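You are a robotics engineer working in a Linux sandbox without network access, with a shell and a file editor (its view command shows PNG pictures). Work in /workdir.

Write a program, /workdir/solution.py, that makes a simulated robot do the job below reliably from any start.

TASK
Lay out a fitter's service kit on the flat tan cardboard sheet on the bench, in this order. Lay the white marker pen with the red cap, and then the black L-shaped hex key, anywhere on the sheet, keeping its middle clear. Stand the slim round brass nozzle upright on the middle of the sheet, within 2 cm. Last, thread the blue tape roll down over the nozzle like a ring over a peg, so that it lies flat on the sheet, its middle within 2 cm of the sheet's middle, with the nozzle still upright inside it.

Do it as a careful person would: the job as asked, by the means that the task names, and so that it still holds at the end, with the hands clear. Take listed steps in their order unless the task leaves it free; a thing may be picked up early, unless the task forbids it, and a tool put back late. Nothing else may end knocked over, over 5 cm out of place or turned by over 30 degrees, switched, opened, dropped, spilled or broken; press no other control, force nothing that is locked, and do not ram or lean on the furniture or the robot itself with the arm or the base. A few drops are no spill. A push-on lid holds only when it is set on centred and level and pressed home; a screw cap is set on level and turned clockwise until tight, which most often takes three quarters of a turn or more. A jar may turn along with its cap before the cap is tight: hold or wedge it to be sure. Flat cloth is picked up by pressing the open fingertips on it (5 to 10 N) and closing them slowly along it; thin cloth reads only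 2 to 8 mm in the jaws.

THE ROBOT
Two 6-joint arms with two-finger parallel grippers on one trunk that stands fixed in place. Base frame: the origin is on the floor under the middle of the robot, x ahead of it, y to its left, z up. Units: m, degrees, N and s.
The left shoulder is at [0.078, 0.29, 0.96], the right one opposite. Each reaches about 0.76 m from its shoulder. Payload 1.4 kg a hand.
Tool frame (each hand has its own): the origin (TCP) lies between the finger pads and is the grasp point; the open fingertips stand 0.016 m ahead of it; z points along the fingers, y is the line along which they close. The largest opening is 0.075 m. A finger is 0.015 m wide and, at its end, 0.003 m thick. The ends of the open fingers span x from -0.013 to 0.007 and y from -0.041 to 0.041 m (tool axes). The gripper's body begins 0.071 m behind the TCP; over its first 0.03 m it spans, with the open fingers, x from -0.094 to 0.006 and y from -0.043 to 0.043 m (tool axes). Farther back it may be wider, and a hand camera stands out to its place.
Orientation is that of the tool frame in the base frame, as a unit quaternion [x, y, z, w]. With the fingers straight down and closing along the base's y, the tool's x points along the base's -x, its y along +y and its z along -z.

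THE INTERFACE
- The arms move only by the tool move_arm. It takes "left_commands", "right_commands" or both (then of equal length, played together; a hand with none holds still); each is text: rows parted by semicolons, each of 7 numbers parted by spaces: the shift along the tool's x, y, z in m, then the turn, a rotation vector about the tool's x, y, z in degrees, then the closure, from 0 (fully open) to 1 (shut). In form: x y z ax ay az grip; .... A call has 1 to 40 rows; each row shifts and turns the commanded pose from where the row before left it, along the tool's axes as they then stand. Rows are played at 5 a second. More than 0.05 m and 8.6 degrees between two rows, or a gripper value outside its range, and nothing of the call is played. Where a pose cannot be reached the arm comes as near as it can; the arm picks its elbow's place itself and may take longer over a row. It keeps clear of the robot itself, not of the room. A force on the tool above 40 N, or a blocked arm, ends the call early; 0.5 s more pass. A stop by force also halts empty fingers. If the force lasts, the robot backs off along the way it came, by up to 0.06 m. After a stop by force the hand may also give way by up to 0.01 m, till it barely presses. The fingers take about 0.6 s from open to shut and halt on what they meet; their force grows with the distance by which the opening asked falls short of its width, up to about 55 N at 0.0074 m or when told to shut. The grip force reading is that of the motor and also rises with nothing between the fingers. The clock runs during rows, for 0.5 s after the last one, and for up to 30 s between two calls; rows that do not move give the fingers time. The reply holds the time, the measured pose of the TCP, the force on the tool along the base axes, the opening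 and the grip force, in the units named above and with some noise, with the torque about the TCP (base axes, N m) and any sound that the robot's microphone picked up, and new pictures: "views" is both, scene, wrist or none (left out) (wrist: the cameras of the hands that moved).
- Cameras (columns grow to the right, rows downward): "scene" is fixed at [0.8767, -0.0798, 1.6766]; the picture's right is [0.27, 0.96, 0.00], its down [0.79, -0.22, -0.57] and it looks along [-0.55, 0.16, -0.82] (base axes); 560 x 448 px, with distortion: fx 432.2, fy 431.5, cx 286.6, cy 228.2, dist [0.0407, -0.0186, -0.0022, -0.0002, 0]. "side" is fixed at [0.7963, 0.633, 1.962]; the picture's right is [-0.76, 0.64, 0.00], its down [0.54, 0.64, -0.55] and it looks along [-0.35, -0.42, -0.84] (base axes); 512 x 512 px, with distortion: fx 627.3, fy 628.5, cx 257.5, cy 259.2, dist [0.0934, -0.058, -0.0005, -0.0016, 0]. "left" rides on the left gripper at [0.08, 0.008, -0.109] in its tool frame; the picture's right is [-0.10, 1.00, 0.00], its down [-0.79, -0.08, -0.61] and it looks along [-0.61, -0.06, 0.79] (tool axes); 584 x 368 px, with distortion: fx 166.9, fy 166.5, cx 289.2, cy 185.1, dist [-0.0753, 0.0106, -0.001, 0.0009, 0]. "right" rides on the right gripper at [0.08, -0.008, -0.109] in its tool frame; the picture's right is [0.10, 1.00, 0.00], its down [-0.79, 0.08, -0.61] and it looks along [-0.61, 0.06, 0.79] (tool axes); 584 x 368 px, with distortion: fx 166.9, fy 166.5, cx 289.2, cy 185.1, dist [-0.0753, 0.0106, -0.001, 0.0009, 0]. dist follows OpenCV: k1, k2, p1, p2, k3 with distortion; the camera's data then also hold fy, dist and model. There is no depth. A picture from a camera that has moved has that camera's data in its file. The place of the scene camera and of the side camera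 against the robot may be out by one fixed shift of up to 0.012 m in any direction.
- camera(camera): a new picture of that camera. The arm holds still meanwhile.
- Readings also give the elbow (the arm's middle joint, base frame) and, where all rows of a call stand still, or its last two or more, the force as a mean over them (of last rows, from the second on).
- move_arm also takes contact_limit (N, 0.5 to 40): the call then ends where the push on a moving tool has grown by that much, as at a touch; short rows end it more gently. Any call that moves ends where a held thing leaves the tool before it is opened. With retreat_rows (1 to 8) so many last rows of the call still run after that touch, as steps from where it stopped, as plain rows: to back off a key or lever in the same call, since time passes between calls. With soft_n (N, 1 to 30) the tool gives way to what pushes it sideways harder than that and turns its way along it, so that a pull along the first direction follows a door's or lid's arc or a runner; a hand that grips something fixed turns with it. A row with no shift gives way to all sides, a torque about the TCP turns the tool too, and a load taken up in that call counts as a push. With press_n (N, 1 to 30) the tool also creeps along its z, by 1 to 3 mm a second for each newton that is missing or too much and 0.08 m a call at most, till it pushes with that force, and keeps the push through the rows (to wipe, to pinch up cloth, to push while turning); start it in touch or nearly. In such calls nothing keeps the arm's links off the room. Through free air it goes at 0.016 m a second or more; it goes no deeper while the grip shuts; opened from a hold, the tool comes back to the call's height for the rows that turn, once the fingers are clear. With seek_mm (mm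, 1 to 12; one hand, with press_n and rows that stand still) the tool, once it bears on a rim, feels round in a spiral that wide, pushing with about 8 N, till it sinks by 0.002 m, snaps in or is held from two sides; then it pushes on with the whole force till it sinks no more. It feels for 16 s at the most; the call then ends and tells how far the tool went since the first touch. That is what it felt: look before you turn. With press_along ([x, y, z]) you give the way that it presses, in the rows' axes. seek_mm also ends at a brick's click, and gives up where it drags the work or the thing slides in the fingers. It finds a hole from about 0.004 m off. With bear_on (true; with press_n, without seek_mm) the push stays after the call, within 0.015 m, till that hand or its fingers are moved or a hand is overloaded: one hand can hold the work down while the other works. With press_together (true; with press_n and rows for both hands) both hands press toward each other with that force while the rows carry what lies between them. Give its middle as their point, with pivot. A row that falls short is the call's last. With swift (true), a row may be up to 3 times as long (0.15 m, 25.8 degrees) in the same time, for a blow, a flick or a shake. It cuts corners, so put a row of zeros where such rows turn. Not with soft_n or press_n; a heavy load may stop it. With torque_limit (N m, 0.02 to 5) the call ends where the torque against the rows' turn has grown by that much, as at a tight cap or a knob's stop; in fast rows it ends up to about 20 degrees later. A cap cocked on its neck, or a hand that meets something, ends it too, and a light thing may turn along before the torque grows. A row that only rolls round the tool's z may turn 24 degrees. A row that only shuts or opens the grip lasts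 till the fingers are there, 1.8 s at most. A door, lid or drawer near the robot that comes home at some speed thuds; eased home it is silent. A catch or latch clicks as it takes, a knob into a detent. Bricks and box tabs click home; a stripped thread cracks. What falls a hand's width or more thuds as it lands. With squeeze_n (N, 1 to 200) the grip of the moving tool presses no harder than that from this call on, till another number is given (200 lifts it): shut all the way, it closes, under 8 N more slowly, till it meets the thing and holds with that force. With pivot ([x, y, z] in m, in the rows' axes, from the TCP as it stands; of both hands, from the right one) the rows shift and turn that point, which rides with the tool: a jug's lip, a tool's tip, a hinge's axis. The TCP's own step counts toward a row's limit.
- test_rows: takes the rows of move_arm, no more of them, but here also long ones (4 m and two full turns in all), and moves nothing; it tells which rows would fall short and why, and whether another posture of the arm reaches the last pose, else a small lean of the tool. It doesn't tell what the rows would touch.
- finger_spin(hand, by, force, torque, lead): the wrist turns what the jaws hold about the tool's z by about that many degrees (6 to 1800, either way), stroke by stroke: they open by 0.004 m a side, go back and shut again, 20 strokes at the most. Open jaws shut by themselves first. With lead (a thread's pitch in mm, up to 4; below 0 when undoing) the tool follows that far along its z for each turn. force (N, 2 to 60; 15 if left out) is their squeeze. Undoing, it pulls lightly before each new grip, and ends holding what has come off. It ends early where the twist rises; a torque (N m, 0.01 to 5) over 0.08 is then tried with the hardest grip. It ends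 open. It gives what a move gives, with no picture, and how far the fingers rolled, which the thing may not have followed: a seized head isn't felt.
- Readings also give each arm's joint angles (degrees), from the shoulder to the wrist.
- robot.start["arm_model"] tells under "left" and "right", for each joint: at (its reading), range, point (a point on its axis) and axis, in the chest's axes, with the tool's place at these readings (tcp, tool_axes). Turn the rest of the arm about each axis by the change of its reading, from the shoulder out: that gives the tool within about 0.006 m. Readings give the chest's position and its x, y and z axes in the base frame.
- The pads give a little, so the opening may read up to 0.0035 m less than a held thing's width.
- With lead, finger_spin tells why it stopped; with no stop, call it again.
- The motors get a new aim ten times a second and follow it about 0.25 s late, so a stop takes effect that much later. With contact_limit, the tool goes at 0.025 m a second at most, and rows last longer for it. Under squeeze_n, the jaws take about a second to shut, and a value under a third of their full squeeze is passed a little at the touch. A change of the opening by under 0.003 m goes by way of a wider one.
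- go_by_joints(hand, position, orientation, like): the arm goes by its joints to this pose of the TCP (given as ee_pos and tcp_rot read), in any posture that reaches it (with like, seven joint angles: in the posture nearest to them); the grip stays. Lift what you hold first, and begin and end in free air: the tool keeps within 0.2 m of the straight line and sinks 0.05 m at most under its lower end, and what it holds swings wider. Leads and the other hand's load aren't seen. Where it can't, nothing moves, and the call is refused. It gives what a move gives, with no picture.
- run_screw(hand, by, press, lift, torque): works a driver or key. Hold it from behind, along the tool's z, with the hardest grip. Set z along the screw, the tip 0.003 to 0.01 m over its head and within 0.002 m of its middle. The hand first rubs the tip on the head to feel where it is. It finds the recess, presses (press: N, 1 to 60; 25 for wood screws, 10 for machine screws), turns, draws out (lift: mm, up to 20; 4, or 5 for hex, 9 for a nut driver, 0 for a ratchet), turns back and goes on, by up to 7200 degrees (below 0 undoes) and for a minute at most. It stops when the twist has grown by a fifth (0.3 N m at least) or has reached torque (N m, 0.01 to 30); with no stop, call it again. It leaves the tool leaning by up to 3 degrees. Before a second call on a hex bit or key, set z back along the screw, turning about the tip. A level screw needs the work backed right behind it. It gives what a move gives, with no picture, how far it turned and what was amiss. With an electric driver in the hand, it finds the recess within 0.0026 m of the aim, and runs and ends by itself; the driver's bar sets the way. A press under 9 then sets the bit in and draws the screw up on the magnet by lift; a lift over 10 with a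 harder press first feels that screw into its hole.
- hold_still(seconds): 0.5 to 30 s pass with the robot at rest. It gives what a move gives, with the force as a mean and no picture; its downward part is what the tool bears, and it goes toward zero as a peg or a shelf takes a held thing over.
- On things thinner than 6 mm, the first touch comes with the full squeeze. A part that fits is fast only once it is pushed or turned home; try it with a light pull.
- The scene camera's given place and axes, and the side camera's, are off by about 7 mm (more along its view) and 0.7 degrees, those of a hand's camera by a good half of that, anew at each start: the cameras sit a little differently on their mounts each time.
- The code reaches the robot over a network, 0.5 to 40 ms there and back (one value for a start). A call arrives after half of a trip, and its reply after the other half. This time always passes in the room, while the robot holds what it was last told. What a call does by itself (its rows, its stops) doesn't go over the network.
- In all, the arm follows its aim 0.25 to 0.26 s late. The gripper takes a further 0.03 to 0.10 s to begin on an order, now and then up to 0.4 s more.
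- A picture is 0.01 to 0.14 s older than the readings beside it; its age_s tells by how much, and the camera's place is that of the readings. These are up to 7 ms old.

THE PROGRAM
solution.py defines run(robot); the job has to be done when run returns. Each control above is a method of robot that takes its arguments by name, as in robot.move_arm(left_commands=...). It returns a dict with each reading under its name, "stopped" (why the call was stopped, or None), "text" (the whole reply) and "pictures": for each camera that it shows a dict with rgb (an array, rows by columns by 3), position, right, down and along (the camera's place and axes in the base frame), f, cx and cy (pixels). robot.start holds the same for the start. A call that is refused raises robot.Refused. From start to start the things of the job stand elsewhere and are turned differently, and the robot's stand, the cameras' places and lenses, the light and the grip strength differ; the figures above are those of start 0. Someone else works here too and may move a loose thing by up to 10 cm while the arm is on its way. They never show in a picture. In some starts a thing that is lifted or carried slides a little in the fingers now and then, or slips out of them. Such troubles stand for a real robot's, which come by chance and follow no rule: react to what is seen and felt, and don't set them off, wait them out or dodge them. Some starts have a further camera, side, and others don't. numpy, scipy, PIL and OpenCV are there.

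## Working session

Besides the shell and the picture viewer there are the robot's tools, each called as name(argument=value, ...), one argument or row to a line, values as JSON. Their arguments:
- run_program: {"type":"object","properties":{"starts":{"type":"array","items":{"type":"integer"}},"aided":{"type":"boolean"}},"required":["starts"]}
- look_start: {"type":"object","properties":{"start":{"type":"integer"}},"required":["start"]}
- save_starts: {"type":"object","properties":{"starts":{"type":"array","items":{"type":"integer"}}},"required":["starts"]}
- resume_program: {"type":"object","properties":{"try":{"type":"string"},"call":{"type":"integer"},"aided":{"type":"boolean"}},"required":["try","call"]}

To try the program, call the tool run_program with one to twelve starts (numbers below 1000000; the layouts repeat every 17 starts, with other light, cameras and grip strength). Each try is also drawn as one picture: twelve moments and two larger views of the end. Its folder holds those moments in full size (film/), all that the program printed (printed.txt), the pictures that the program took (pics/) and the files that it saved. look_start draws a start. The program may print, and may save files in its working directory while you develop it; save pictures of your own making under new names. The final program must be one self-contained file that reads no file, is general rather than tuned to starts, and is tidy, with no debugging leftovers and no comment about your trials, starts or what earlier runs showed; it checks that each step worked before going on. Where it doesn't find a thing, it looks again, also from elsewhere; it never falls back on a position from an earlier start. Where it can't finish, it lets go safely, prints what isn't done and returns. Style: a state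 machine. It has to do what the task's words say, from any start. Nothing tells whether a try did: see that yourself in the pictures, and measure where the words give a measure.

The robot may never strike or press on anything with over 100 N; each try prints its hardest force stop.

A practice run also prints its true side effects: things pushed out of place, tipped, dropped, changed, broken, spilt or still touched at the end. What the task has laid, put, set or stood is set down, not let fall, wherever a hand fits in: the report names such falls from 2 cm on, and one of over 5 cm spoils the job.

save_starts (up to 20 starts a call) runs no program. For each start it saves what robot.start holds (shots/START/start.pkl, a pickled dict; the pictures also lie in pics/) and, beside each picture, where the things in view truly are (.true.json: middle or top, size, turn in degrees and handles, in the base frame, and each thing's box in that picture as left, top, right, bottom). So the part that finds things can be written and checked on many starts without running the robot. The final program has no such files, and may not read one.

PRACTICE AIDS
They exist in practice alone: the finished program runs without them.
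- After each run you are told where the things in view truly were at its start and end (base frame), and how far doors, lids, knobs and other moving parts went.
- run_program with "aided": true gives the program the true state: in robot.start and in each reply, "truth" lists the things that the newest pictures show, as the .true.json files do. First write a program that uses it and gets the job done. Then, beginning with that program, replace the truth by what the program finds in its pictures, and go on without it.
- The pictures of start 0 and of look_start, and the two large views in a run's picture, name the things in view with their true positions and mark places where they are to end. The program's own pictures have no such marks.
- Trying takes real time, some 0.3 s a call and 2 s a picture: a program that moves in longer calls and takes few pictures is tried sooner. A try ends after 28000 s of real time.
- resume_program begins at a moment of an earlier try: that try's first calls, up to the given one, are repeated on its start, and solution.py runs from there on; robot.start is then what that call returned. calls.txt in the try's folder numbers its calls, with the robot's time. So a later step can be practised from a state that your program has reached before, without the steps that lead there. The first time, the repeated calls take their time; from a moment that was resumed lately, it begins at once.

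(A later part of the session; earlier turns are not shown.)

run_program(
  starts=[72,81,41,67,83,84],
  aided=true,
)

```text
start 72: the program ran to its end; ended at 372 s after 286 calls; force stops 0; side effects: none; picture: runs/016_start72/film.png
truly, at the start (base frame, m): marker pen middle [0.482, 0.318, 0.769], turned -131.0 degrees; corrugated layer pad middle [0.524, -0.104, 0.761], turned 174.0 degrees; hex key middle [0.594, -0.447, 0.762], turned 43.0 degrees; brass nozzle middle [0.544, -0.301, 0.785], turned -71.0 degrees; masking tape middle [0.511, 0.168, 0.772], turned -168.0 degrees
truly, at the end (base frame, m): marker pen middle [0.523, -0.023, 0.773], turned 171.0 degrees; corrugated layer pad middle [0.519, -0.109, 0.761], turned 173.0 degrees; hex key middle [0.515, -0.227, 0.765], turned 158.0 degrees; brass nozzle middle [0.517, -0.112, 0.788], turned -71.0 degrees; masking tape middle [0.51, -0.107, 0.775], turned 142.0 degrees; bench carton front flap middle [0.662, -0.528, 0.84], turned to 258.0 degrees (shut 0.0, open 240.0)
truly, parts that move: bench carton front flap turns from 0 (shut) to 240 (open) degrees: 258 at the start, 258 to 258 on the way, 258 at the end; bench carton left flap turns from 0 (shut) to 240 (open) degrees: 255 at the start, 255 to 255 on the way, 255 at the end; bench carton right flap turns from 0 (shut) to 240 (open) degrees: 255 at the start, 255 to 255 on the way, 255 at the end; leak tester clamp turns from 0 (shut) to 100 (open) degrees: 100 at the start, 100 to 100 on the way, 100 at the end
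GRASP: TEST drop
DESCEND: the hand is held up
GRASP: TEST drop
GRASP: TEST drop
GRASP: TEST drop
The kit is laid out.

start 81: the program ran to its end; ended at 278 s after 235 calls; force stops 0; side effects: none; picture: runs/016_start81/film.png
truly, at the start (base frame, m): marker pen middle [0.42, 0.486, 0.769], turned 125.0 degrees; corrugated layer pad middle [0.442, -0.019, 0.761], turned -2.0 degrees; hex key middle [0.385, -0.257, 0.762], turned 49.0 degrees; brass nozzle middle [0.543, -0.279, 0.785], turned 179.0 degrees; masking tape middle [0.392, 0.262, 0.772], turned -101.0 degrees; brass fitting middle [0.659, 0.136, 0.807], turned -139.0 degrees; brass fitting middle [0.66, 0.172, 0.807], turned -26.0 degrees; brass fitting middle [0.66, 0.278, 0.807], turned 157.0 degrees
truly, at the end (base frame, m): marker pen middle [0.446, 0.093, 0.773], turned -167.0 degrees; corrugated layer pad middle [0.444, -0.02, 0.761], turned -2.0 degrees; hex key middle [0.456, -0.13, 0.765], turned -3.0 degrees; brass nozzle middle [0.442, -0.02, 0.788], turned 179.0 degrees; masking tape middle [0.449, -0.027, 0.775], turned -67.0 degrees; bench carton front flap middle [0.604, -0.425, 0.84], turned to 258.0 degrees (shut 0.0, open 240.0); brass fitting middle [0.659, 0.461, 0.807], turned 40.0 degrees; brass fitting middle [0.66, 0.425, 0.807], turned 164.0 degrees; brass fitting middle [0.659, 0.388, 0.807], turned 160.0 degrees; brass fitting middle [0.659, 0.498, 0.807], turned 161.0 degrees; brass fitting middle [0.66, 0.351, 0.807], turned 157.0 degrees; brass fitting middle [0.66, 0.535, 0.807], turned 90.0 degrees; brass fitting middle [0.659, 0.314, 0.807], turned -80.0 degrees; brass fitting middle [0.66, 0.278, 0.807], turned 157.0 degrees
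truly, parts that move: bench carton front flap turns from 0 (shut) to 240 (open) degrees: 258 at the start, 258 to 258 on the way, 258 at the end; bench carton left flap turns from 0 (shut) to 240 (open) degrees: 255 at the start, 255 to 255 on the way, 255 at the end; bench carton right flap turns from 0 (shut) to 240 (open) degrees: 255 at the start, 255 to 255 on the way, 255 at the end
GRASP: TEST drop
GRASP: TEST drop
GRASP: TEST drop
GRASP: TEST drop
The kit is laid out.

start 41: the program ran to its end; ended at 461 s after 378 calls; force stops 0; side effects: none; picture: runs/016_start41/film.png
truly, at the start (base frame, m): marker pen middle [0.524, 0.36, 0.769], turned -120.0 degrees; corrugated layer pad middle [0.47, 0.0, 0.761], turned 0.0 degrees; hex key middle [0.378, -0.298, 0.762], turned -113.0 degrees; brass nozzle middle [0.592, -0.317, 0.785], turned 0.0 degrees; masking tape middle [0.403, 0.25, 0.772], turned 173.0 degrees; brass fitting middle [0.659, 0.136, 0.807], turned -139.0 degrees; brass fitting middle [0.66, 0.172, 0.807], turned -26.0 degrees; bench carton front flap middle [0.604, -0.425, 0.84], turned to 258.0 degrees (shut 0.0, open 240.0); brass fitting middle [0.66, 0.278, 0.807], turned 157.0 degrees
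truly, at the end (base frame, m): marker pen middle [0.469, 0.117, 0.773], turned 165.0 degrees; corrugated layer pad middle [0.471, 0.01, 0.761], turned 3.0 degrees; hex key middle [0.477, -0.115, 0.765], turned 152.0 degrees; brass nozzle middle [0.468, 0.007, 0.788], turned 19.0 degrees; masking tape middle [0.47, 0.013, 0.775], turned -102.0 degrees; bench carton front flap middle [0.623, -0.423, 0.84], turned to 260.0 degrees (shut 0.0, open 240.0); brass fitting middle [0.66, 0.425, 0.807], turned 164.0 degrees; brass fitting middle [0.659, 0.461, 0.807], turned 40.0 degrees; brass fitting middle [0.659, 0.388, 0.807], turned 160.0 degrees; brass fitting middle [0.659, 0.498, 0.807], turned 161.0 degrees; brass fitting middle [0.66, 0.351, 0.807], turned 157.0 degrees; brass fitting middle [0.66, 0.535, 0.807], turned 90.0 degrees; brass fitting middle [0.659, 0.314, 0.807], turned -80.0 degrees; brass fitting middle [0.66, 0.278, 0.807], turned 157.0 degrees; brass fitting middle [0.697, 0.424, 0.807], turned 20.0 degrees
truly, parts that move: bench carton front flap turns from 0 (shut) to 240 (open) degrees: 258 at the start, 258 to 260 on the way, 260 at the end; bench carton left flap turns from 0 (shut) to 240 (open) degrees: 255 at the start, 255 to 256.4 on the way, 256.4 at the end; bench carton right flap turns from 0 (shut) to 240 (open) degrees: 255 at the start, 255 to 255 on the way, 255 at the end; bench carton back flap turns from 0 (shut) to 240 (open) degrees: 258 at the start, 258 to 258.1 on the way, 258.1 at the end
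GRASP: TEST drop
GRASP: TEST drop
GRASP: a pose is out of reach
GRASP: the tape roll is not in the hand
GRASP: TEST drop
CARRY: the marker pen is no longer in its place
The kit is laid out.

start 67: the program ran to its end; ended at 281 s after 235 calls; force stops 0; side effects: none; picture: runs/016_start67/film.png
truly, at the start (base frame, m): marker pen middle [0.51, 0.274, 0.769], turned 159.0 degrees; corrugated layer pad middle [0.52, -0.1, 0.761], turned 0.0 degrees; hex key middle [0.469, -0.332, 0.762], turned -130.0 degrees; brass nozzle middle [0.629, -0.401, 0.785], turned 86.0 degrees; masking tape middle [0.48, 0.148, 0.772], turned -169.0 degrees
truly, at the end (base frame, m): marker pen middle [0.518, 0.025, 0.773], turned -180.0 degrees; corrugated layer pad middle [0.524, -0.097, 0.761], turned 1.0 degrees; hex key middle [0.539, -0.218, 0.765], turned -179.0 degrees; brass nozzle middle [0.528, -0.097, 0.788], turned 96.0 degrees; masking tape middle [0.52, -0.096, 0.775], turned -151.0 degrees; bench carton front flap middle [0.654, -0.525, 0.84], turned to 258.0 degrees (shut 0.0, open 240.0)
truly, parts that move: bench carton front flap turns from 0 (shut) to 240 (open) degrees: 258 at the start, 258 to 258 on the way, 258 at the end; bench carton left flap turns from 0 (shut) to 240 (open) degrees: 255 at the start, 255 to 255 on the way, 255 at the end; bench carton right flap turns from 0 (shut) to 240 (open) degrees: 255 at the start, 255 to 255 on the way, 255 at the end; bench carton back flap turns from 0 (shut) to 240 (open) degrees: 258 at the start, 258 to 258 on the way, 258 at the end
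GRASP: TEST drop
GRASP: TEST drop
GRASP: a pose is out of reach
CARRY: a pose is out of reach
APPROACH: a pose is out of reach
GRASP: TEST drop
The kit is laid out.

start 83: the program ran to its end; ended at 296 s after 240 calls; force stops 0; side effects: none; picture: runs/016_start83/film.png
truly, at the start (base frame, m): marker pen middle [0.543, 0.307, 0.769], turned 80.0 degrees; corrugated layer pad middle [0.496, -0.105, 0.761], turned 3.0 degrees; hex key middle [0.472, -0.354, 0.762], turned -156.0 degrees; brass nozzle middle [0.581, -0.425, 0.785], turned -136.0 degrees; masking tape middle [0.489, 0.136, 0.772], turned 86.0 degrees; brass fitting middle [0.66, 0.072, 0.807], turned -26.0 degrees; brass fitting middle [0.659, 0.036, 0.807], turned -139.0 degrees; brass fitting middle [0.66, 0.178, 0.807], turned 157.0 degrees; brass fitting middle [0.659, 0.214, 0.807], turned -80.0 degrees; brass fitting middle [0.66, 0.251, 0.807], turned 157.0 degrees; brass fitting middle [0.696, 0.073, 0.807], turned -150.0 degrees; brass fitting middle [0.697, 0.036, 0.807], turned 159.0 degrees; brass fitting middle [0.696, 0.177, 0.807], turned 28.0 degrees; brass fitting middle [0.659, 0.288, 0.807], turned 160.0 degrees; bench carton front flap middle [0.604, -0.525, 0.84], turned to 258.0 degrees (shut 0.0, open 240.0); brass fitting middle [0.696, 0.214, 0.807], turned 85.0 degrees
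truly, at the end (base frame, m): marker pen middle [0.493, -0.002, 0.772], turned -13.0 degrees; corrugated layer pad middle [0.498, -0.106, 0.761], turned 2.0 degrees; hex key middle [0.47, -0.233, 0.765], turned 152.0 degrees; brass nozzle middle [0.497, -0.105, 0.788], turned 169.0 degrees; masking tape middle [0.496, -0.099, 0.775], turned 70.0 degrees; bench carton front flap middle [0.604, -0.525, 0.84], turned to 258.0 degrees (shut 0.0, open 240.0); brass fitting middle [0.66, 0.435, 0.807], turned 90.0 degrees; brass fitting middle [0.659, 0.398, 0.807], turned 161.0 degrees; brass fitting middle [0.659, 0.361, 0.807], turned 40.0 degrees; brass fitting middle [0.66, 0.325, 0.807], turned 164.0 degrees; brass fitting middle [0.659, 0.288, 0.807], turned 160.0 degrees; brass fitting middle [0.696, 0.436, 0.807], turned -33.0 degrees
truly, parts that move: bench carton front flap turns from 0 (shut) to 240 (open) degrees: 258 at the start, 258 to 258 on the way, 258 at the end; bench carton left flap turns from 0 (shut) to 240 (open) degrees: 255 at the start, 255 to 255 on the way, 255 at the end; bench carton right flap turns from 0 (shut) to 240 (open) degrees: 255 at the start, 255 to 255 on the way, 255 at the end
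GRASP: TEST drop
GRASP: TEST drop
GRASP: TEST drop
GRASP: TEST drop
The kit is laid out.

start 84: the program ran to its end; ended at 275 s after 231 calls; force stops 0; side effects: none; picture: runs/016_start84/film.png
truly, at the start (base frame, m): marker pen middle [0.51, 0.274, 0.769], turned 159.0 degrees; corrugated layer pad middle [0.52, -0.1, 0.761], turned 0.0 degrees; hex key middle [0.469, -0.332, 0.762], turned -130.0 degrees; brass nozzle middle [0.629, -0.401, 0.785], turned 86.0 degrees; masking tape middle [0.48, 0.148, 0.772], turned -169.0 degrees
truly, at the end (base frame, m): marker pen middle [0.512, 0.017, 0.771], turned -177.0 degrees; corrugated layer pad middle [0.52, -0.101, 0.761], turned 0.0 degrees; hex key middle [0.5, -0.236, 0.765], turned 149.0 degrees; brass nozzle middle [0.522, -0.104, 0.788], turned 95.0 degrees; masking tape middle [0.52, -0.098, 0.775], turned -147.0 degrees; bench carton front flap middle [0.654, -0.525, 0.84], turned to 258.0 degrees (shut 0.0, open 240.0)
truly, parts that move: bench carton front flap turns from 0 (shut) to 240 (open) degrees: 258 at the start, 258 to 258 on the way, 258 at the end; bench carton left flap turns from 0 (shut) to 240 (open) degrees: 255 at the start, 255 to 255 on the way, 255 at the end; bench carton right flap turns from 0 (shut) to 240 (open) degrees: 255 at the start, 255 to 255 on the way, 255 at the end
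GRASP: TEST drop
GRASP: TEST drop
GRASP: a pose is out of reach
GRASP: TEST drop
The kit is laid out.
```

```bash
cd /workdir && cut -c1-220 runs/016_start67/log.txt | grep -v TRUE | head -120
```

```text
#15 27s cpu2.8 survey  l sheet(517 -99 3 y-0 t0)tap(478 148 13 y-2 t0) mar(509 273 9 y159 t0) bra(621 -401 25 y-1 t0) hex(449 -332 3 y-130 t0) -> CHOOSE
#15 27s cpu0.6 plan mar l target(505 275 16 h-21 t20 r0) open 0.044 -> APPROACH
#38 55s cpu0.7 plan mar l target(475 144 26 h-9 t29 r0) open 0.032 -> APPROACH
#58 76s cpu0.1 set_down mar l tool(483 21 21 h-0 t10 r0) off[-1.  0.  1.] gap 16.6 held(516 21 13 y180 t0) -> RELEASE
#63 81s cpu0.2 plan hex r target(445 -329 16 h50 t10 r0) open 0.030 -> APPROACH
#88 112s cpu0.3 plan hex r target(506 -204 19 h-1 t35 r-0) open 0.030 -> APPROACH
#114 137s cpu0.1 set_down hex r tool(519 -201 20 h0 t37 r0) off[ 2.  0. -1.] gap 4.3 held(523 -206 4 y-180 t1) -> RELEASE
#121 144s cpu0.3 plan bra r target(621 -398 25 h-31 t35 r0) open 0.038 -> APPROACH
#152 177s cpu0.3 plan bra r target(617 -400 25 h-34 t30 r0) open 0.038 -> APPROACH
#156 181s cpu0.3 plan bra r target(614 -402 23 h-10 t45 r0) open 0.050 -> APPROACH
#176 206s cpu0.1 set_down bra r tool(513 -96 26 h0 t46 r0) off[2. 1. 1.] gap 21.3 held(523 -96 29 y0 t1) -> RELEASE
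#180 211s cpu1.1 plan tap l target(434 166 22 h-107 t30 r0) open 0.034 -> APPROACH
#200 240s cpu0.9 plan tap r target(477 -67 25 h51 t20 r0) open 0.034 -> APPROACH
#224 271s cpu0.1 set_down tap r tool(481 -67 24 h50 t20 r0) off[-1. -0. -1.] gap 17.8 held(520 -94 15 y50 t0) -> RELEASE
#235 281s cpu0.7 inspect  r sheet(520 -96 3 y0 t0)mar(517 24 12 y180 t0) hex(524 -206 6 y-180 t0) bra(525 -96 28 y2 t0) tap(517 -96 16 y65 t0) -> DONE
```

```bash
cd /workdir && cat src/f_plan.py
```

```text
# ---------------------------------------------------------------- planning

HOVER = 0.06
SAG = 0.012  # how far a moving hand and its load may hang below their path
MIDDLE_KEPT_CLEAR = 0.075
BLOCKED, IMPOSSIBLE = 40.0, 1000.0  # costs: touching another thing of the kit, and out of reach


class Trouble(Exception):
    """A step has not gone as it should."""


@dataclass
class Grip:
    """A way to hold a thing."""
    in_hand: np.ndarray  # the thing's pose in the tool frame
    width: float
    opening: float
    on_ground: bool      # do the fingertips go right down to the bench?
    cost: float


@dataclass
class Transfer:
    """A way to move a thing."""
    cost: float = IMPOSSIBLE
    side: str = None
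    grip: Grip = None
    pick: np.ndarray = None  # the tool's pose as it takes the thing


def grips(thing, rest):
    """The ways to take a thing that rests this way."""

    def around(points, headings, tilts, rolls, tip_height, width, openings, easiest, extra=0.0):
        options = product(enumerate(points), headings, tilts, rolls, enumerate(openings))
        for (rank, point), heading, tilt, roll, (narrow, opening) in options:
            point = apply(rest, [point])[0]
            tool = tool_pose((0, 0, 0), *radians([heading, tilt, roll]))
            tool[2, 3] = tip_height - lowest(tool, hand_balls(opening)[0])
            # The fingers' middle line is to pass through the point.
            tip, line = apply(tool, [(0, 0, 0.0155)])[0], tool[:3, :3] @ (0.3, 0, 1)
            tool[:2, 3] = (point - tip - line * (point[2] - tip[2]) / line[2])[:2]
            cost = extra + 0.3 * rank + 0.4 * narrow + ((tilt - easiest) / 30) ** 2 + abs(roll) / 15
            yield Grip(inv(tool) @ rest, width, opening, tip_height == 0, cost)

    rolls = (0, -12, 12, -24, 24)
    if thing is MARKER:
        barrel = [(x, 0, 0) for x in (0, 0.012, -0.02, 0.03)]
        return list(around(barrel, (0, 180), range(-10, 41, 10), rolls, 0, 0.018, (0.044, 0.032), 12))
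    if thing is KEY:
        long_leg = [(x, KEY_BEND[1], 0) for x in (0, 0.012, -0.02)]
        short_leg = [KEY_TOE - (0, 0.012, 0)]
        return [*around(long_leg, (0, 180), range(-10, 41, 5), (0,), 0, 0.005, (0.03, 0.02), 8),
                *around(short_leg, (90, 270), range(-10, 41, 5), (0,), 0, 0.005, (0.022,), 8, extra=5)]
    if thing is TAPE:
        return list(around([(0, TAPE_WALL, 0.002)], (0, 180), range(0, 51, 5), (0,), 0.006, 0.018, (0.044, 0.034), 15))
    if thing.is_round(rest):
        return list(around([(0, 0, -0.007)], (0,), range(0, 46, 5), (0,), 0.009, 0.022, (0.05, 0.038), 22))
    # A lying nozzle is held best by its collar, but can be stood up only by its tip.
    return [*around([(0, 0, -0.007)], (0, 180), range(-10, 41, 10), rolls, 0, 0.022, (0.046, 0.034), 10),
            *around([(0, 0, 0.016)], (0, 180), range(-40, 46, 5), (0,), 0, 0.014, (0.042, 0.032), 0, extra=0.5)]


class Planner:
    """Weighs up tool poses for one arm against its reach and what is in the way."""

    def __init__(self, world, side=None, ignoring=()):
        self.world, self.side = world, side
        others = [thing.balls_at(frame) for thing, frame in world.places.items() if thing not in ignoring]
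        self.others = np.vstack(others + [(0, 0, 9, 0)])
        self.tree = cKDTree(self.others[:, :3])

    def crowding(self, frames, balls):
        """What it costs to have these balls in each of the frames, for nearness to other things."""
        points = apply(frames, balls[:, :3])
        distances, nearest = self.tree.query(points, distance_upper_bound=0.1)
        to_kit = (distances - self.others[nearest % len(self.others), 3] - balls[:, 3]).min(-1)
        to_clutter = (self.world.clutter.clearance(points) - balls[:, 3]).min(-1)
        return (8 * np.maximum(0, 1 - to_kit / 0.02) ** 2 + BLOCKED * (to_kit < 0.001)
                + 5 * np.maximum(0, 1 - to_clutter / 0.03) ** 2)

    def strain(self, tools, opening, load=None, least_room=radians(3)):
        """What each tool pose costs, with the load's balls given in the tool frame."""
        ends, rest = hand_balls(opening)
        height = lowest(tools, rest)
        wrist = apply(tools, [(0, 0, -0.25)])[:, 0, 0]
        possible = (height > 0.007) & (wrist > 0.175)  # clear of the bench and of the robot's own chest
        room = np.zeros(len(tools))
        room[possible] = self.world.calibration.angles(self.side, tools[possible])[1]
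        possible &= room > least_room
        cost = 2 * ramp(room, radians(18), 0) ** 2 + 2 * ramp(height, 0.025, 0) ** 2 + ramp(wrist, 0.22, 0.175)
        cost[possible] += self.crowding(tools[possible], np.vstack([ends, rest] + ([] if load is None else [load])))
        for failed in self.world.failed_poses:
            cost += 4 * np.exp(-(distance(tools, failed) / 0.03) ** 2 - np.sum((tools - failed) ** 2, (1, 2)) / 0.1)
        return np.where(possible, cost, IMPOSSIBLE)

    def access(self, frames, ways):
        """For each grip and each pose of the thing, the cost of having the hand there and above it."""
        costs = np.zeros((len(ways), len(frames)))
        for opening in {grip.opening for grip in ways}:
            chosen = [index for index, grip in enumerate(ways) if grip.opening == opening]
            tools = np.concatenate([frames @ inv(ways[index].in_hand) for index in chosen])
            cost = self.strain(tools, opening)
            possible = cost < IMPOSSIBLE
            cost[possible] += self.strain(raised(tools[possible], HOVER), opening)
            costs[chosen] = cost.reshape(len(chosen), len(frames))
        return costs

    def transfer(self, thing, goals, goal_costs):
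        """The cheapest way to bring the thing to one of the goals."""
        frame = self.world.places[thing]
        rest = thing.rest_of(frame)
        frames = frame @ turns(10) if thing.is_round(rest) else frame[None]
        ways = grips(thing, rest)
        picking = self.access(frames, ways) + [[grip.cost] for grip in ways]
        best = Transfer()
        for index in np.argsort(picking.min(1)):
            if picking[index].min() + goal_costs.min(initial=IMPOSSIBLE) >= best.cost:
                break
            grip = ways[index]
            total = picking[index].min() + (self.access(goals, [grip])[0] + goal_costs).min()
            if total < best.cost:
                best = Transfer(total, self.side, grip, frames[picking[index].argmin()] @ inv(grip.in_hand))
        return best

    def onward(self, ways, frames, goals, goal_costs):
        """For each of these poses of a thing, the cost of bringing it on from there to one of the goals."""
        placing = (self.access(goals, ways) + goal_costs).min(1, initial=IMPOSSIBLE) + [grip.cost for grip in ways]
        best = np.argsort(placing)[:12]
        return (self.access(frames, [ways[index] for index in best]) + placing[best, None]).min(0)

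    def viewpoint(self, spot, height, heading):
        """A tool pose near this heading from which the hand's camera sees the spot, or None."""
        options = list(product(radians([0, -20, 20, -45, 45]), range(10, 46, 5), (0, 0.04, 0.08, 0.14)))
        tools = np.array([tool_pose((spot[0] - back * np.cos(heading + swing), spot[1] - back * np.sin(heading + swing),
                                     height), heading + swing, radians(tilt)) for swing, tilt, back in options])
        costs = self.strain(tools, FULL_OPENING) + [abs(swing) + abs(tilt - 20) / 50 + 8 * back
                                                    for swing, tilt, back in options]
        return tools[costs.argmin()] if costs.min() < IMPOSSIBLE else None

    def route(self, start, goal, opening, least_height, load=None):
        """Tool poses from start to goal: round or over what is in the way, and no higher than need be."""
        calibration, along = self.world.calibration, np.linspace(0, 1, 21)
        sweep = calibration.tool(self.side, np.linspace(*calibration.angles(self.side, [start, goal])[0], len(along)))
        line = np.linspace(start[:3, 3], goal[:3, 3], len(along))
        if load is None:
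            sweep[:, 2, 3] = np.maximum(line[:, 2], least_height)
        else:
            sweep[:, 2, 3] += least_height - lowest(sweep, load)
        across = np.sin(np.pi * along)[:, None] * np.cross(line[-1] - line[0], (0, 0, 1))
        tracks = [(2 * abs(bow), line + bow * across) for bow in (0, 0.15, -0.15, 0.3, -0.3)] + [(1, sweep[:, :3, 3])]
        rises = np.array([0, 0.012, 0.025, 0.04, 0.055, 0.075, 0.1, 0.13])

        def strain(tools):
            return self.strain(raised(tools, -SAG), opening, load, least_room=-radians(1))

        best_cost, best = IMPOSSIBLE, None
        for extra, track in tracks:
            if extra >= best_cost:
                break
            path = sweep.copy()
            path[:, :2, 3] = track[:, :2]
            costs = strain(np.concatenate([raised(path, rise) for rise in rises]))
            rise = rises[(costs.reshape(len(rises), -1) + 25 * rises[:, None]).argmin(0)]
            rise = ndimage.uniform_filter1d(ndimage.maximum_filter1d(rise, 5), 3, mode="nearest")
            path[:, 2, 3] += rise
            cost = strain(path[2:-1]).max() + 30 * rise.max() + extra
            if load is not None:
                cost += 5 * ramp(self.world.off_bench(path[:, :3, 3]), 0, 0.04).mean()
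            if cost < best_cost:
                best_cost, best = cost, path
        if best is None:
            raise Trouble("the arm finds no way there")
        return [*best[strain(best) < IMPOSSIBLE], goal]


def turns(step):
    """Turns about the vertical, all the way round in steps of so many degrees."""
    return np.array([level(0, 0, 0, radians(yaw)) for yaw in range(0, 360, step)])


def room_on_sheet(thing, frames, sheet):
    """How far a thing in each of these poses stays within the sheet's edges and out of its middle."""
    points = apply(inv(sheet) @ frames, thing.balls[:, :3])[..., :2]
    room = np.minimum((SHEET_HALF - abs(points)).min(-1), norm(points, axis=-1) - MIDDLE_KEPT_CLEAR)
    return (room - thing.balls[:, 3]).min(-1)


def goals_on_sheet(planner, thing, rest):
    """The poses that the task allows for the thing, and what each costs."""
    sheet = planner.world.sheet
    if thing in (NOZZLE, TAPE):
        frames = sheet @ turns(10) @ thing.rests[0]
        return frames, planner.crowding(frames, thing.balls)
    frames = np.concatenate([sheet @ level(x, y) @ turns(15) @ rest
                             for x, y in product((0, -0.025, 0.025), (0.11, 0.12, -0.11, -0.12))])
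    room = room_on_sheet(thing, frames, sheet)
    frames, room = frames[room > 0.009], room[room > 0.009]
    return frames, 1.5 * ramp(room, 0.022, 0.005) ** 2 + planner.crowding(frames, thing.balls)


def goals_aside(planner, thing, rest):
    """Poses on the free bench beside the sheet, and what each costs."""
    world = planner.world
    spots = world.clutter.cells[::3, ::4, 0].reshape(-1, 3)
    beside = (abs(apply(inv(world.sheet), spots)[:, :2]) - SHEET_HALF).max(1) > thing.radius + 0.01
    spots = spots[beside][np.argsort(world.off_bench(spots[beside]))[:24]]
    frames = np.concatenate([level(*spot) @ turns(20) @ rest for spot in spots])
    return frames, (3 * distance(frames, world.sheet) + 20 * ramp(world.off_bench(frames[:, :3, 3]), 0, 0.05)
                    + planner.crowding(frames, thing.balls))
```

```bash
cd /workdir && cut -c1-330 runs/016_start67/log.txt | sed -n 20,50p; cat src/z_dev.py
```

```text
#91 114s cpu0.5 approach hex r at(516 -209 6 y179 t0) TRUE(517 -212 5 y180 t0) -> DESCEND
#94 117s cpu0.1 descend hex r at(516 -209 6 y179 t0) TRUE(517 -212 5 y180 t0) -> GRASP
#103 127s cpu0.2 grasp hex r tool(512 -203 65 h-1 t36 r-0) off[ 5.  1. 46.] gap 4.3 held(516 -208 49 y179 t0) TRUE(522 -210 50 y180 t0) INH[-5. -2.  3.] -> CARRY
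#106 128s cpu0.5 carry hex r tool(517 -202 62 h0 t36 r-0) off[-1. -1. 41.] gap 4.3 held(521 -207 46 y-180 t0) TRUE(526 -208 48 y-179 t0) INH[-6. -1.  2.] -> SET_DOWN
#114 137s cpu0.1 set_down hex r tool(519 -201 20 h0 t37 r0) off[ 2.  0. -1.] gap 4.3 held(523 -206 4 y-180 t1) -> RELEASE
#121 144s cpu0.5 release hex r at(526 -207 6 y-180 t0) sheet(522 -96 3 y0 t0) TRUE(527 -208 5 y-179 t0) -> CHOOSE
#121 144s cpu0.3 plan bra r target(621 -398 25 h-31 t35 r0) open 0.038 -> APPROACH
#125 148s cpu0.5 approach bra r at(626 -403 25 y-31 t0) TRUE(629 -401 25 y86 t0) -> DESCEND
#128 152s cpu0.1 descend bra r at(626 -401 25 y-31 t0) TRUE(629 -401 25 y86 t0) -> GRASP
#131 156s cpu0.4 grasp bra r tool(615 -399 55 h-31 t33 r-1) off[ 100. -307.   32.] gap 21.0 held(621 -403 60 y-31 t1) TRUE(623 -402 58 y85 t1) INH[0. 2. 2.] -> TROUBLE a pose is out of reach
#131 156s cpu0.0 recover bra r at(621 -403 60 y-31 t1) TRUE(623 -402 58 y85 t1) -> CARRY
#131 156s cpu0.2 carry bra r tool(615 -399 55 h-31 t33 r-1) off[  91. -104.   35.] gap 21.0 held(621 -403 60 y-31 t1) TRUE(623 -402 58 y85 t1) INH[0. 2. 2.] -> TROUBLE a pose is out of reach
#152 177s cpu0.5 recover bra r at(622 -404 25 y-4 t0) TRUE(625 -403 25 y85 t0) -> CHOOSE
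#152 177s cpu0.3 plan bra r target(617 -400 25 h-34 t30 r0) open 0.038 -> APPROACH
#152 177s cpu0.1 approach bra r at(622 -404 25 y-4 t0) TRUE(625 -403 25 y85 t0) -> TROUBLE a pose is out of reach
#156 181s cpu0.4 recover bra r at(622 -403 25 y-0 t0) TRUE(625 -403 25 y85 t0) -> CHOOSE
#156 181s cpu0.3 plan bra r target(614 -402 23 h-10 t45 r0) open 0.050 -> APPROACH
#159 184s cpu0.6 approach bra r at(619 -403 25 y-10 t0) TRUE(625 -403 25 y85 t0) -> DESCEND
#162 188s cpu0.1 descend bra r at(619 -401 25 y-10 t0) TRUE(625 -403 25 y85 t0) -> GRASP
#165 192s cpu0.3 grasp bra r tool(605 -399 58 h-10 t44 r0) off[-6.  0. 34.] gap 21.3 held(615 -401 61 y-10 t1) TRUE(621 -403 60 y86 t1) INH[-4. -1.  5.] -> CARRY
#168 198s cpu0.5 carry bra r tool(508 -99 61 h0 t44 r-0) off[-3. -3. 37.] gap 21.3 held(518 -99 64 y0 t1) TRUE(523 -101 62 y96 t1) INH[-2. -2.  6.] -> SET_DOWN
#176 206s cpu0.1 set_down bra r tool(513 -96 26 h0 t46 r0) off[2. 1. 1.] gap 21.3 held(523 -96 29 y0 t1) -> RELEASE
#180 211s cpu0.5 release bra r at(526 -97 28 y-6 t0) sheet(521 -96 3 y0 t0) TRUE(528 -97 28 y96 t0) -> CHOOSE
#180 211s cpu1.1 plan tap l target(434 166 22 h-107 t30 r0) open 0.034 -> APPROACH
#185 222s cpu0.4 approach tap l at(476 144 13 y73 t0) TRUE(479 148 12 y-169 t0) -> DESCEND
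#188 225s cpu0.1 descend tap l at(477 144 13 y73 t0) TRUE(479 148 12 y-169 t0) -> GRASP
#196 237s cpu0.3 grasp tap l tool(474 -94 127 h-89 t30 r0) off[  0.  -3. 101.] gap 0.0 held(521 -101 117 y91 t1) TRUE(478 148 53 y-169 t0) INH[247. -41. -71.] -> TROUBLE TEST drop
#200 240s cpu0.5 recover tap l at(517 -93 15 y1 t0) TRUE(520 -90 15 y-151 t0) -> CHOOSE
#200 240s cpu0.9 plan tap r target(477 -67 25 h51 t20 r0) open 0.034 -> APPROACH
#204 250s cpu0.5 approach tap r at(517 -86 15 y51 t0) TRUE(520 -90 15 y-151 t0) -> DESCEND
#207 253s cpu0.1 descend tap r at(519 -86 15 y51 t0) TRUE(520 -90 15 y-151 t0) -> GRASP


# ===== development harness (not part of the final program) =====
import pickle as _pickle, time as _time, traceback as _tb
class _Rec:
    def __init__(s, robot):
        s.r = robot; s.start = robot.start; s.Refused = robot.Refused; s.calls = []; s.state = ''; s.lines = []; s.truth = {}; s.t = 0; s.held = {}
    def log(s, *a):
        s.lines.append(' '.join(str(x) for x in a))
    def __getattr__(s, name):
        def f(**kw):
            o = getattr(s.r, name)(**kw)
            k = dict(o)
            if k.get('pictures'):
                k['pictures'] = {n: {**p, 'rgb': cv2.imencode('.png', p['rgb'])[1]} for n, p in o['pictures'].items()}
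                for t in o.get('truth', []) or []:
                    if 'size' in t and t['name'] != 'brass fitting': s.truth[t['name'].split()[-1]] = (t['centre'], t['yaw'], t['tilt'], o.get('time_s'))
            s.t = o.get('time_s', s.t)
            s.calls.append((name, kw, k, s.state)); return o
        return f
def _fr(F):
    return '(%s y%.0f t%.0f)' % (' '.join('%.0f' % v for v in F[:3, 3] * 1000), np.degrees(np.arctan2(F[1, 0], F[0, 0])), np.degrees(np.arccos(np.clip(F[2, 2], -1, 1))))
def _tl(T):
    return '(%s h%.0f t%.0f r%.0f)' % (' '.join('%.0f' % v for v in T[:3, 3] * 1000), np.degrees(heading_of(T)), np.degrees(np.arctan2(-T[2, 0], -T[2, 2])), np.degrees(np.arcsin(T[2, 1])))
_HOOK = None; _NOSIDE = False
def run(robot, save=True):
    rec = _Rec(robot)
    if _NOSIDE: rec.start = {**rec.start, 'pictures': {k: v for k, v in rec.start['pictures'].items() if k != 'side'}}
    job = Job(rec); rec.job = job
    def wrap(name):
        f = getattr(job, name)
        def g():
            rec.state = name + ':' + (job.thing.name if job.thing else ''); t0 = _time.process_time(); r = None
            try:
                r = f()
                if _HOOK: r = _HOOK(job, name, r) or r
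                return r
            except Trouble as e:
                r = 'TROUBLE ' + str(e); raise
            finally:
                w = job.world; th = job.thing; x = ''
                if name in ('survey', 'inspect', 'search'):
                    x = 'sheet' + _fr(w.sheet) + ' '.join(t.name[:3] + _fr(F) for t, F in w.places.items())
                elif name == 'plan' and job.target is not None: x = 'target' + _tl(job.target) + ' open %.3f' % job.grip.opening
                elif name in ('approach', 'release', 'descend', 'recover') and th in w.places: x = 'at' + _fr(w.places[th]) + (' sheet' + _fr(w.sheet)) * (name == 'release')
                elif name in ('grasp', 'set_down', 'carry', 'lift'):
                    x = 'tool' + _tl(job.arm.tool) + ' off%s gap %.1f' % (((job.arm.tool - job.target)[:3, 3] * 1000).round(), job.arm.gap * 1000) + ' held' + _fr(job.arm.tool @ job.grip.in_hand)
                if name in ('approach', 'release', 'carry', 'grasp', 'recover', 'descend') and rec.truth and th:
                    t = rec.truth.get({'marker pen': 'pen', 'hex key': 'key', 'brass nozzle': 'nozzle', 'tape roll': 'tape'}[th.name])
                    if t:
                        F = level(t[0][0], t[0][1], t[0][2] - 0.76, radians(t[1]))
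                        if th is KEY: F = F @ level(0.0115, -0.0105 if t[2] < 90 else 0.0105)
                        x += ' TRUE(%s y%d t%d)' % (' '.join('%.0f' % v for v in F[:3, 3] * 1000), t[1], t[2])
                        if name in ('grasp', 'carry') and job.holding: x += ' INH%s' % ((inv(job.arm.tool) @ F - job.grip.in_hand)[:3, 3] * 1000).round()
                if job.holding: rec.held[len(rec.calls)] = job.grip.in_hand.copy()
                if name == 'plan' and job.detour: x += ' DETOUR'
                if name != 'choose':
                    rec.log('#%d %.0fs cpu%.1f' % (len(rec.calls), rec.t, _time.process_time() - t0), name, th.name[:3] if th else '', job.arm.side[0], x, '->', getattr(r, 'name', r))
        setattr(job, name, g)
    for st in State:
        if st is not State.DONE: wrap(st.name.lower())
    try:
        job.run()
    except Exception:
        rec.log(_tb.format_exc()); print(_tb.format_exc()[-600:])
    finally:
        if save:
            open('log.txt', 'w').write('\n'.join(rec.lines) + '\n')
            _pickle.dump(rec.held, open('held.pkl', 'wb'))
            _pickle.dump((rec.start, rec.calls), open('log.pkl', 'wb'))
    return rec if not save else None
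```

```bash
cd /workdir && cat src/a_geometry.py src/d_calib.py
```

```text
"""Lay out a fitter's service kit on the cardboard sheet.

A state machine (class Job) moves one thing at a time: marker, hex key, nozzle,
tape roll. Before each step it looks at what is really done, so a thing that
was moved, missed or dropped is simply taken up again.

Poses are 4 x 4 matrices in the bench frame: the base frame, raised so that
z = 0 is the top of the bench. Lengths are in m and angles in radians. The
sheet's edges serve as a calibration target: each picture of them corrects
what the arms read and where the cameras are thought to be.
"""

from contextlib import suppress
from dataclasses import dataclass
from enum import Enum, auto
from functools import cached_property
from itertools import product

import cv2
import numpy as np
from numpy import radians
from numpy.linalg import inv, norm
from scipy import ndimage
from scipy.linalg import block_diag
from scipy.optimize import least_squares
from scipy.spatial import ConvexHull, cKDTree
from scipy.spatial.transform import Rotation

SIDES = {"left": 1, "right": -1}
BENCH_HEIGHT, BENCH_HEIGHT_DOUBT = 0.76, 0.02
WORK_AREA = np.array([[0.2, -0.7], [0.8, 0.7]])
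SHEET_HALF = np.array([0.085, 0.16])
SHEET_TOP = 0.003
FULL_OPENING = 0.075


# ---------------------------------------------------------------- geometry

def pose(position=(0, 0, 0), turn=(0, 0, 0)):
    """The pose with this position and rotation vector."""
    matrix = np.eye(4)
    matrix[:3, :3] = cv2.Rodrigues(np.array(turn, float))[0]
    matrix[:3, 3] = position
    return matrix


def level(x, y, z=0.0, yaw=0.0):
    return pose((x, y, z), (0, 0, yaw))


def raised(frame, height):
    return level(0, 0, height) @ frame


def nudged(frame, twist, centre):
    """The frame turned about centre by twist[3:], then shifted by twist[:3]."""
    return pose(centre + twist[:3], twist[3:]) @ pose(-centre) @ frame


def apply(frames, points):
    """Points given in a frame, or in each of a stack of frames, as seen from outside."""
    return np.asarray(points) @ np.swapaxes(frames[..., :3, :3], -1, -2) + frames[..., None, :3, 3]


def turn_of(frames):
    return Rotation.from_matrix(frames[..., :3, :3]).as_rotvec()


def distance(a, b):
    return norm(a[..., :3, 3] - b[..., :3, 3], axis=-1)


def unit(vectors):
    return vectors / (norm(vectors, axis=-1, keepdims=True) + 1e-12)


def ramp(value, low, high):
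    return np.clip((value - low) / (high - low), 0, 1)


class Chain:
    """Kinematics of one arm in the base frame, for stacks of postures."""

    def __init__(self, start, side):
        model = start["arm_model"][side]
        chest = pose(start["chest position"], turn_of(np.array(start["chest axes"]).T))
        self.joints = np.flatnonzero(norm(model["axis"], axis=1) > 0.5)
        self.zero = radians(model["at"])[self.joints]
        self.low, self.high = radians(model["range"])[self.joints].T
        self.low[2] += radians(20)  # the elbow is never to be stretched
        self.points = apply(chest, model["point"])[self.joints]
        self.axes = unit(np.array(model["axis"])[self.joints] @ chest[:3, :3].T)
        self.tool = chest @ pose(model["tcp"], turn_of(np.array(model["tool_axes"]).T))
        self.twists = np.zeros((6, 4, 4))
        for twist, axis, point in zip(self.twists, self.axes, self.points):
            twist[:3, :3] = np.cross(np.eye(3), axis)
            twist[:3, 3] = np.cross(point, axis)
        self.working = radians([0, 50, 70, 45, 90, 0])

    def forward(self, angles):
        """The tool's pose and its Jacobian."""
        turns = np.asarray(angles) - self.zero
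        frame, axes, points = np.eye(4), [], []
        for joint, twist in enumerate(self.twists):
            turn = turns[..., joint, None, None]
            frame = frame @ (np.eye(4) + np.sin(turn) * twist + (1 - np.cos(turn)) * (twist @ twist))
            axes.append(frame[..., :3, :3] @ self.axes[joint])
            points.append(frame[..., :3, :3] @ self.points[joint] + frame[..., :3, 3])
        tool, axes, points = frame @ self.tool, np.stack(axes, -2), np.stack(points, -2)
        columns = np.concatenate([np.cross(axes, tool[..., None, :3, 3] - points), axes], -1)
        return tool, np.swapaxes(columns, -1, -2)

    def inverse(self, tools):
        """Joint angles for a stack of tool poses, and which of the poses they truly give."""
        angles = np.tile(self.working, (len(tools), 1))
        weight = np.array([1, 1, 1, 0.2, 0.2, 0.2])[:, None]
        unsolved = np.arange(len(tools))
        for _ in range(30):
            if not len(unsolved):
                break
            here, jacobian = self.forward(angles[unsolved])
            goal = tools[unsolved]
            error = np.c_[goal[:, :3, 3] - here[:, :3, 3], turn_of(goal @ inv(here))][..., None] * weight
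            far = norm(error, axis=(1, 2)) > 5e-5
            unsolved, error, jacobian = unsolved[far], error[far], jacobian[far] * weight
            transposed = np.swapaxes(jacobian, 1, 2)
            damping = 1e-5 + 0.05 * np.sum(error ** 2, 1, keepdims=True)
            step = np.linalg.solve(transposed @ jacobian + damping * np.eye(6), transposed @ error)[..., 0]
            angles[unsolved] = np.clip(angles[unsolved] + step, self.low - 0.15, self.high + 0.15)
        return angles, ~np.isin(np.arange(len(tools)), unsolved)

    def room(self, angles):
        """How far the joints are from the nearest of their limits."""
        return np.minimum(angles - self.low, self.high - angles).min(-1)


# ------------------------------------------------------------- calibration

class Calibration:
    """A Kalman filter over the sheet's pose and the errors of the arms and the cameras.

    Each camera has a shift and a turn. A hand's has in addition the arm's joint
    offsets, each joint's sag under weight, and a shift on its mount.
    """

    FIXED_DOUBT = np.r_[[0.012] * 3, radians([0.7] * 3)]
    HAND_DOUBT = np.r_[[0.006] * 3, radians([0.4] * 3), radians([0.7, 1, 1, 2.5, 2.5, 2.5]),
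                       [0.01] * 6, [0.001] * 3]
    USUAL_SAG = [0, 0.06, 0, 0.005, 0.03, 0]  # per m of the hand's level lever about the joint
    VIEW_DOUBT = {True: np.r_[[0.001] * 3, radians([0.15] * 3)], False: np.r_[[0.0003] * 3, radians([0.02] * 3)]}
    SHIFT, TURN, OFFSET, SAG, MOUNT = np.s_[:3], np.s_[3:6], np.s_[6:12], np.s_[12:18], np.s_[18:]
    CORNERS = np.c_[np.array([(-1, -1), (1, -1), (1, 1), (-1, 1)]) * SHEET_HALF, np.zeros(4)]

    def __init__(self, chains, fixed_cameras):
        self.chains = chains
        self.mounts = {}
        self.sheet_found = False
        blocks = {name: np.diag(self.FIXED_DOUBT ** 2) for name in fixed_cameras}
        for side, chain in chains.items():
            # The offsets turn the hand, but hardly displace it in its usual posture.
            spread = np.diag(self.HAND_DOUBT)
            jacobian = chain.forward(chain.working)[1][:3]
            spread[self.SHIFT] -= jacobian @ spread[self.OFFSET] - (jacobian * jacobian[2]) @ spread[self.SAG]
            blocks[side] = spread @ spread.T
        self.covariance = block_diag(np.eye(3), *blocks.values())
        self.state = np.zeros(len(self.covariance))
        ends = 3 + np.cumsum([len(block) for block in blocks.values()])
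        self.slots = {name: np.s_[end - len(block):end] for (name, block), end in zip(blocks.items(), ends)}
        for side in chains:
            self.state[self.slots[side]][self.SAG] = self.USUAL_SAG
        heights = [slot.start + 2 for slot in self.slots.values()]
        self.state[heights] = -BENCH_HEIGHT
        self.covariance[np.ix_(heights, heights)] += BENCH_HEIGHT_DOUBT ** 2

    @property
    def sheet(self):
        """The middle of the sheet's upper face; y runs along its length."""
        x, y, yaw = self.state[:3]
        return level(x, y, SHEET_TOP, yaw)

    def joint_errors(self, side, angles):
        errors = self.state[self.slots[side]]
        return errors[self.OFFSET] - errors[self.SAG] * self.chains[side].forward(angles)[1][..., 2, :]

    def tool(self, side, angles):
        """Where the tool truly is when the joints read these angles."""
        shift = self.state[self.slots[side]][self.SHIFT]
        return pose(shift) @ self.chains[side].forward(angles + self.joint_errors(side, angles))[0]

    def angles(self, side, tools):
        """What the joints must read for a stack of true tool poses, and the room left to them."""
        shift = self.state[self.slots[side]][self.SHIFT]
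        angles, solved = self.chains[side].inverse(pose(-shift) @ np.asarray(tools))
        angles -= self.joint_errors(side, angles)
        return angles, np.where(solved, self.chains[side].room(angles), -1)

    def camera(self, view, angles):
        """The camera's pose, the point that its errors turn it about, and how they follow from the state."""
        slot = self.slots[view.name]
        errors = self.state[slot]
        effect = np.zeros((6, len(self.state)))
        if view.name not in self.chains:
            effect[:, slot] = np.eye(6)
            frame = nudged(view.given, errors, view.given[:3, 3])
            return frame, frame[:3, 3], effect
        tool = self.tool(view.name, angles)
        jacobian = self.chains[view.name].forward(angles + self.joint_errors(view.name, angles))[1]
        own = effect[:, slot]
        own[:3, self.SHIFT] = np.eye(3)
        own[3:, self.TURN] = own[:3, self.MOUNT] = tool[:3, :3]
        own[:, self.OFFSET], own[:, self.SAG] = jacobian, -jacobian * jacobian[2]
        return tool @ pose(errors[self.MOUNT], errors[self.TURN]) @ self.mounts[view.name], tool[:3, 3], effect

    def loosen_sheet(self, by):
        self.covariance[:3, :3] += np.diag([by, by, by / 0.15]) ** 2

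    def observe(self, view, angles=None):
        """Learn from the sheet's edges in this picture and set its camera's pose. Was the sheet seen?"""
        view.frame = self.camera(view, angles)[0]
        count, labels, stats, _ = cv2.connectedComponentsWithStats(view.tan)
        patches = {label: view.on_plane(np.argwhere(labels == label)[::5, ::-1], SHEET_TOP)
                   for label in range(1, count) if stats[label, cv2.CC_STAT_AREA] > 250}
        self.loosen_sheet(0.0003)
        seen = self.sheet_found and self.match(view, angles, labels, patches, least_sides=2)
        if not seen:
            seen = self.find_anew(view, angles, labels, patches)
        self.sheet_found |= seen
        view.frame = self.camera(view, angles)[0]
        return seen

    def find_anew(self, view, angles, labels, patches):
        """Try each patch of cardboard that has about the sheet's size."""
        state, covariance = self.state.copy(), self.covariance.copy()
        for points in patches.values():
            middle, sides, degrees = cv2.minAreaRect(points[:, :2].astype(np.float32))
            if np.all(abs(np.sort(sides) / (2 * SHEET_HALF) - 1) < 0.25):
                yaw = radians(degrees + 90 * (sides[0] > sides[1]))
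                self.state[:3] = *middle, (yaw + np.pi / 2) % np.pi - np.pi / 2
                self.loosen_sheet(0.1)
                if self.match(view, angles, labels, patches, least_sides=3):
                    return True
                self.state, self.covariance = state.copy(), covariance.copy()
        return False

    def match(self, view, angles, labels, patches, least_sides):
        """Fit the sheet's outline to the picture, and keep the result if it is believable."""
        on_sheet = [label for label, points in patches.items()
                    if np.mean((abs(apply(inv(self.sheet), points)[:, :2]) < SHEET_HALF + 0.02).all(1)) > 0.5]
        rays = edge_rays(view, np.isin(labels, on_sheet))
        if len(rays) < 40:
            return False
        frame, centre, effect = self.camera(view, angles)
        effect = np.vstack([effect, np.eye(3, len(self.state))])
        prior = effect @ self.covariance @ effect.T
        prior[:6, :6] += np.diag(self.VIEW_DOUBT[view.name in self.chains] ** 2)
        root = np.linalg.cholesky(prior)

        def outside(scaled):
            """How many pixels each edge point lies outside each of the four sides."""
            change = root @ scaled
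            camera = nudged(frame, change[:6], centre)
            x, y, yaw = self.state[:3] + change[6:]
            corners = apply(inv(camera) @ level(x, y, SHEET_TOP * 0.75, yaw), self.CORNERS)
            return rays @ unit(np.cross(np.roll(corners, -1, 0), corners)).T * -view.focal[0]

        scaled = np.zeros(9)
        for tolerance in (8, 4, 2, 1, 0.6):
            misses = outside(scaled)
            side = misses.argmax(1)
            trust = np.sqrt(250 / max(len(rays), 150)) / (1 + (misses.max(1) / tolerance) ** 2) * (0.6 / tolerance) ** 0.5
            fit = least_squares(lambda at: np.r_[outside(at)[np.arange(len(side)), side] * trust, at],
                                scaled, method="lm", max_nfev=60)
            scaled = fit.x
        close = abs(outside(scaled).max(1)) < 1
        if close.mean() < 0.6 or (np.bincount(side[close]) >= 8).sum() < least_sides or scaled @ scaled > 50:
            return False
        posterior = root @ inv(fit.jac.T @ fit.jac) @ root.T
        gain = self.covariance @ effect.T @ inv(prior)
        self.state = self.state + gain @ root @ scaled
        self.covariance = self.covariance - gain @ (prior - posterior) @ gain.T
        return True
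```

```bash
cd /workdir && cat fk.py; cat t_plan.py; diff core.py core_016.py && echo same
```

```text
# run the state machine on a run's recorded replies, up to a call
import pickle, cv2, importlib, io, contextlib
class Stop(BaseException): pass
class Fake:
    class Refused(Exception): pass
    def __init__(s,run,upto):
        s.start,s.calls=pickle.load(open('runs/%s/log.pkl'%run,'rb')); s.i=0; s.upto=upto
    def __getattr__(s,name):
        def f(**kw):
            if s.i>=s.upto: raise Stop
            n,k,o,st=s.calls[s.i]; assert n==name,(s.i,n,name); s.i+=1; o=dict(o)
            if o.get('pictures'): o['pictures']={n:{**q,'rgb':cv2.imdecode(q['rgb'],1)} for n,q in o['pictures'].items()}
            return o
        return f
def job_at(mod,run,upto,state=None):
    r=Fake(run,upto+(1000 if state else 0)); job=mod.Job(r)
    if state:
        f=getattr(job,state)
        def g():
            if r.i>=upto: raise Stop
            return f()
        setattr(job,state,g)
    try:
        with contextlib.redirect_stdout(io.StringIO()): job.run()
    except Stop: pass
    if state: delattr(job,state)
    return job
# planner alone: a thing at random places; are the steps and their routes found?
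import core as C, fk, sys, time, pickle, os
from core import *
from multiprocessing import Pool
def one(a):
    run,name,n=a; thing={'n':NOZZLE,'m':MARKER,'k':KEY,'t':TAPE}[name[0]]
    s,c=pickle.load(open('runs/%s/log.pkl'%run,'rb'))
    import rp
    views=[]
    for i,st,vs,w,tr in rp.replay(run,20):
        if st.startswith('survey'): views+=vs
    w.map_out(views)
    class R: start=s; Refused=KeyError
    job=Job(R); job.world=w
    for side in SIDES: job.arms[side]=Arm(R,w,side)
    base=dict(w.places); rng=np.random.default_rng(int(run.split('t')[-1])); out=[]; tool={}
    Arm.tool=property(lambda self: tool[self.side])
    for th in KIT[:KIT.index(thing)]:
        side='left' if th is MARKER else 'right'
        fr,co=goals_on_sheet(Planner(w,ignoring={th}),th,th.rests[0]); co=co+5*norm((fr-w.places[th])[:,:2,3],axis=1); w.places[th]=fr[co.argmin()]
    base=dict(w.places); hist={}
    for k in range(n):
        w.places=dict(base); w.failed_poses=[]
        u=rng.uniform(); p=base[thing][:2,3]*u+(1-u)*w.sheet[:2,3]+rng.uniform(-.1,.1,2)
        F=level(*p,w.ground((*p,0)),rng.uniform(-np.pi,np.pi))@thing.rests[-1 if name=='nl' else 0]
        P=Planner(w,ignoring={thing})
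        if P.crowding(F[None],thing.balls)[0]>=BLOCKED or w.clutter.clearance(thing.balls_at(F)[:,:3]).min()<0 or p[0]<w.sheet[0,3]-.16: continue
        w.places[thing]=F; log=''
        for side in SIDES: tool[side]=tool_pose((0.27,SIDES[side]*.43,.2),0,radians(5))
        try:
            for step in range(5):
                job.thing=thing; job.plan(); sd=job.arm.side; th=job.thing
                cost=Planner(w,sd,{th}).access((job.target@job.grip.in_hand)[None],[job.grip])[0,0]
                log+=sd[0]+(th.name[:3] if th is not thing else '')+('!' if cost>=BLOCKED else '')
                Planner(w,sd).route(tool[sd],raised(job.target,HOVER),job.grip.opening,0.1)
                tool[sd]=raised(job.target,0.045); above=job.aim_at_goal()
                Planner(w,sd,{th}).route(tool[sd],above,job.grip.width,0.045,th.balls_at(job.grip.in_hand))
                w.places[th]=job.destination; tool[sd]=raised(job.target,0.06)
                Planner(w,sd).route(tool[sd],tool_pose((0.27,SIDES[sd]*.43,.2),0,radians(5)),0.075,0.1)
                if not job.detour: break
            else: log+=' LOOP'
        except Trouble as e: log+=' FAIL '+str(e)
        hist[log]=hist.get(log,0)+1
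        if ' ' in log: out.append('%s y%.0f'%((p*1000).round(),np.degrees(np.arctan2(-F[0,1],F[1,1]))))
    return run,name,hist,out
if __name__=='__main__':
    with Pool(2) as P:
        for r in P.imap(one,[(run,nm,int(sys.argv[2])) for run in sys.argv[3:] for nm in sys.argv[1].split(',')]): print(*r,flush=True)
same
```

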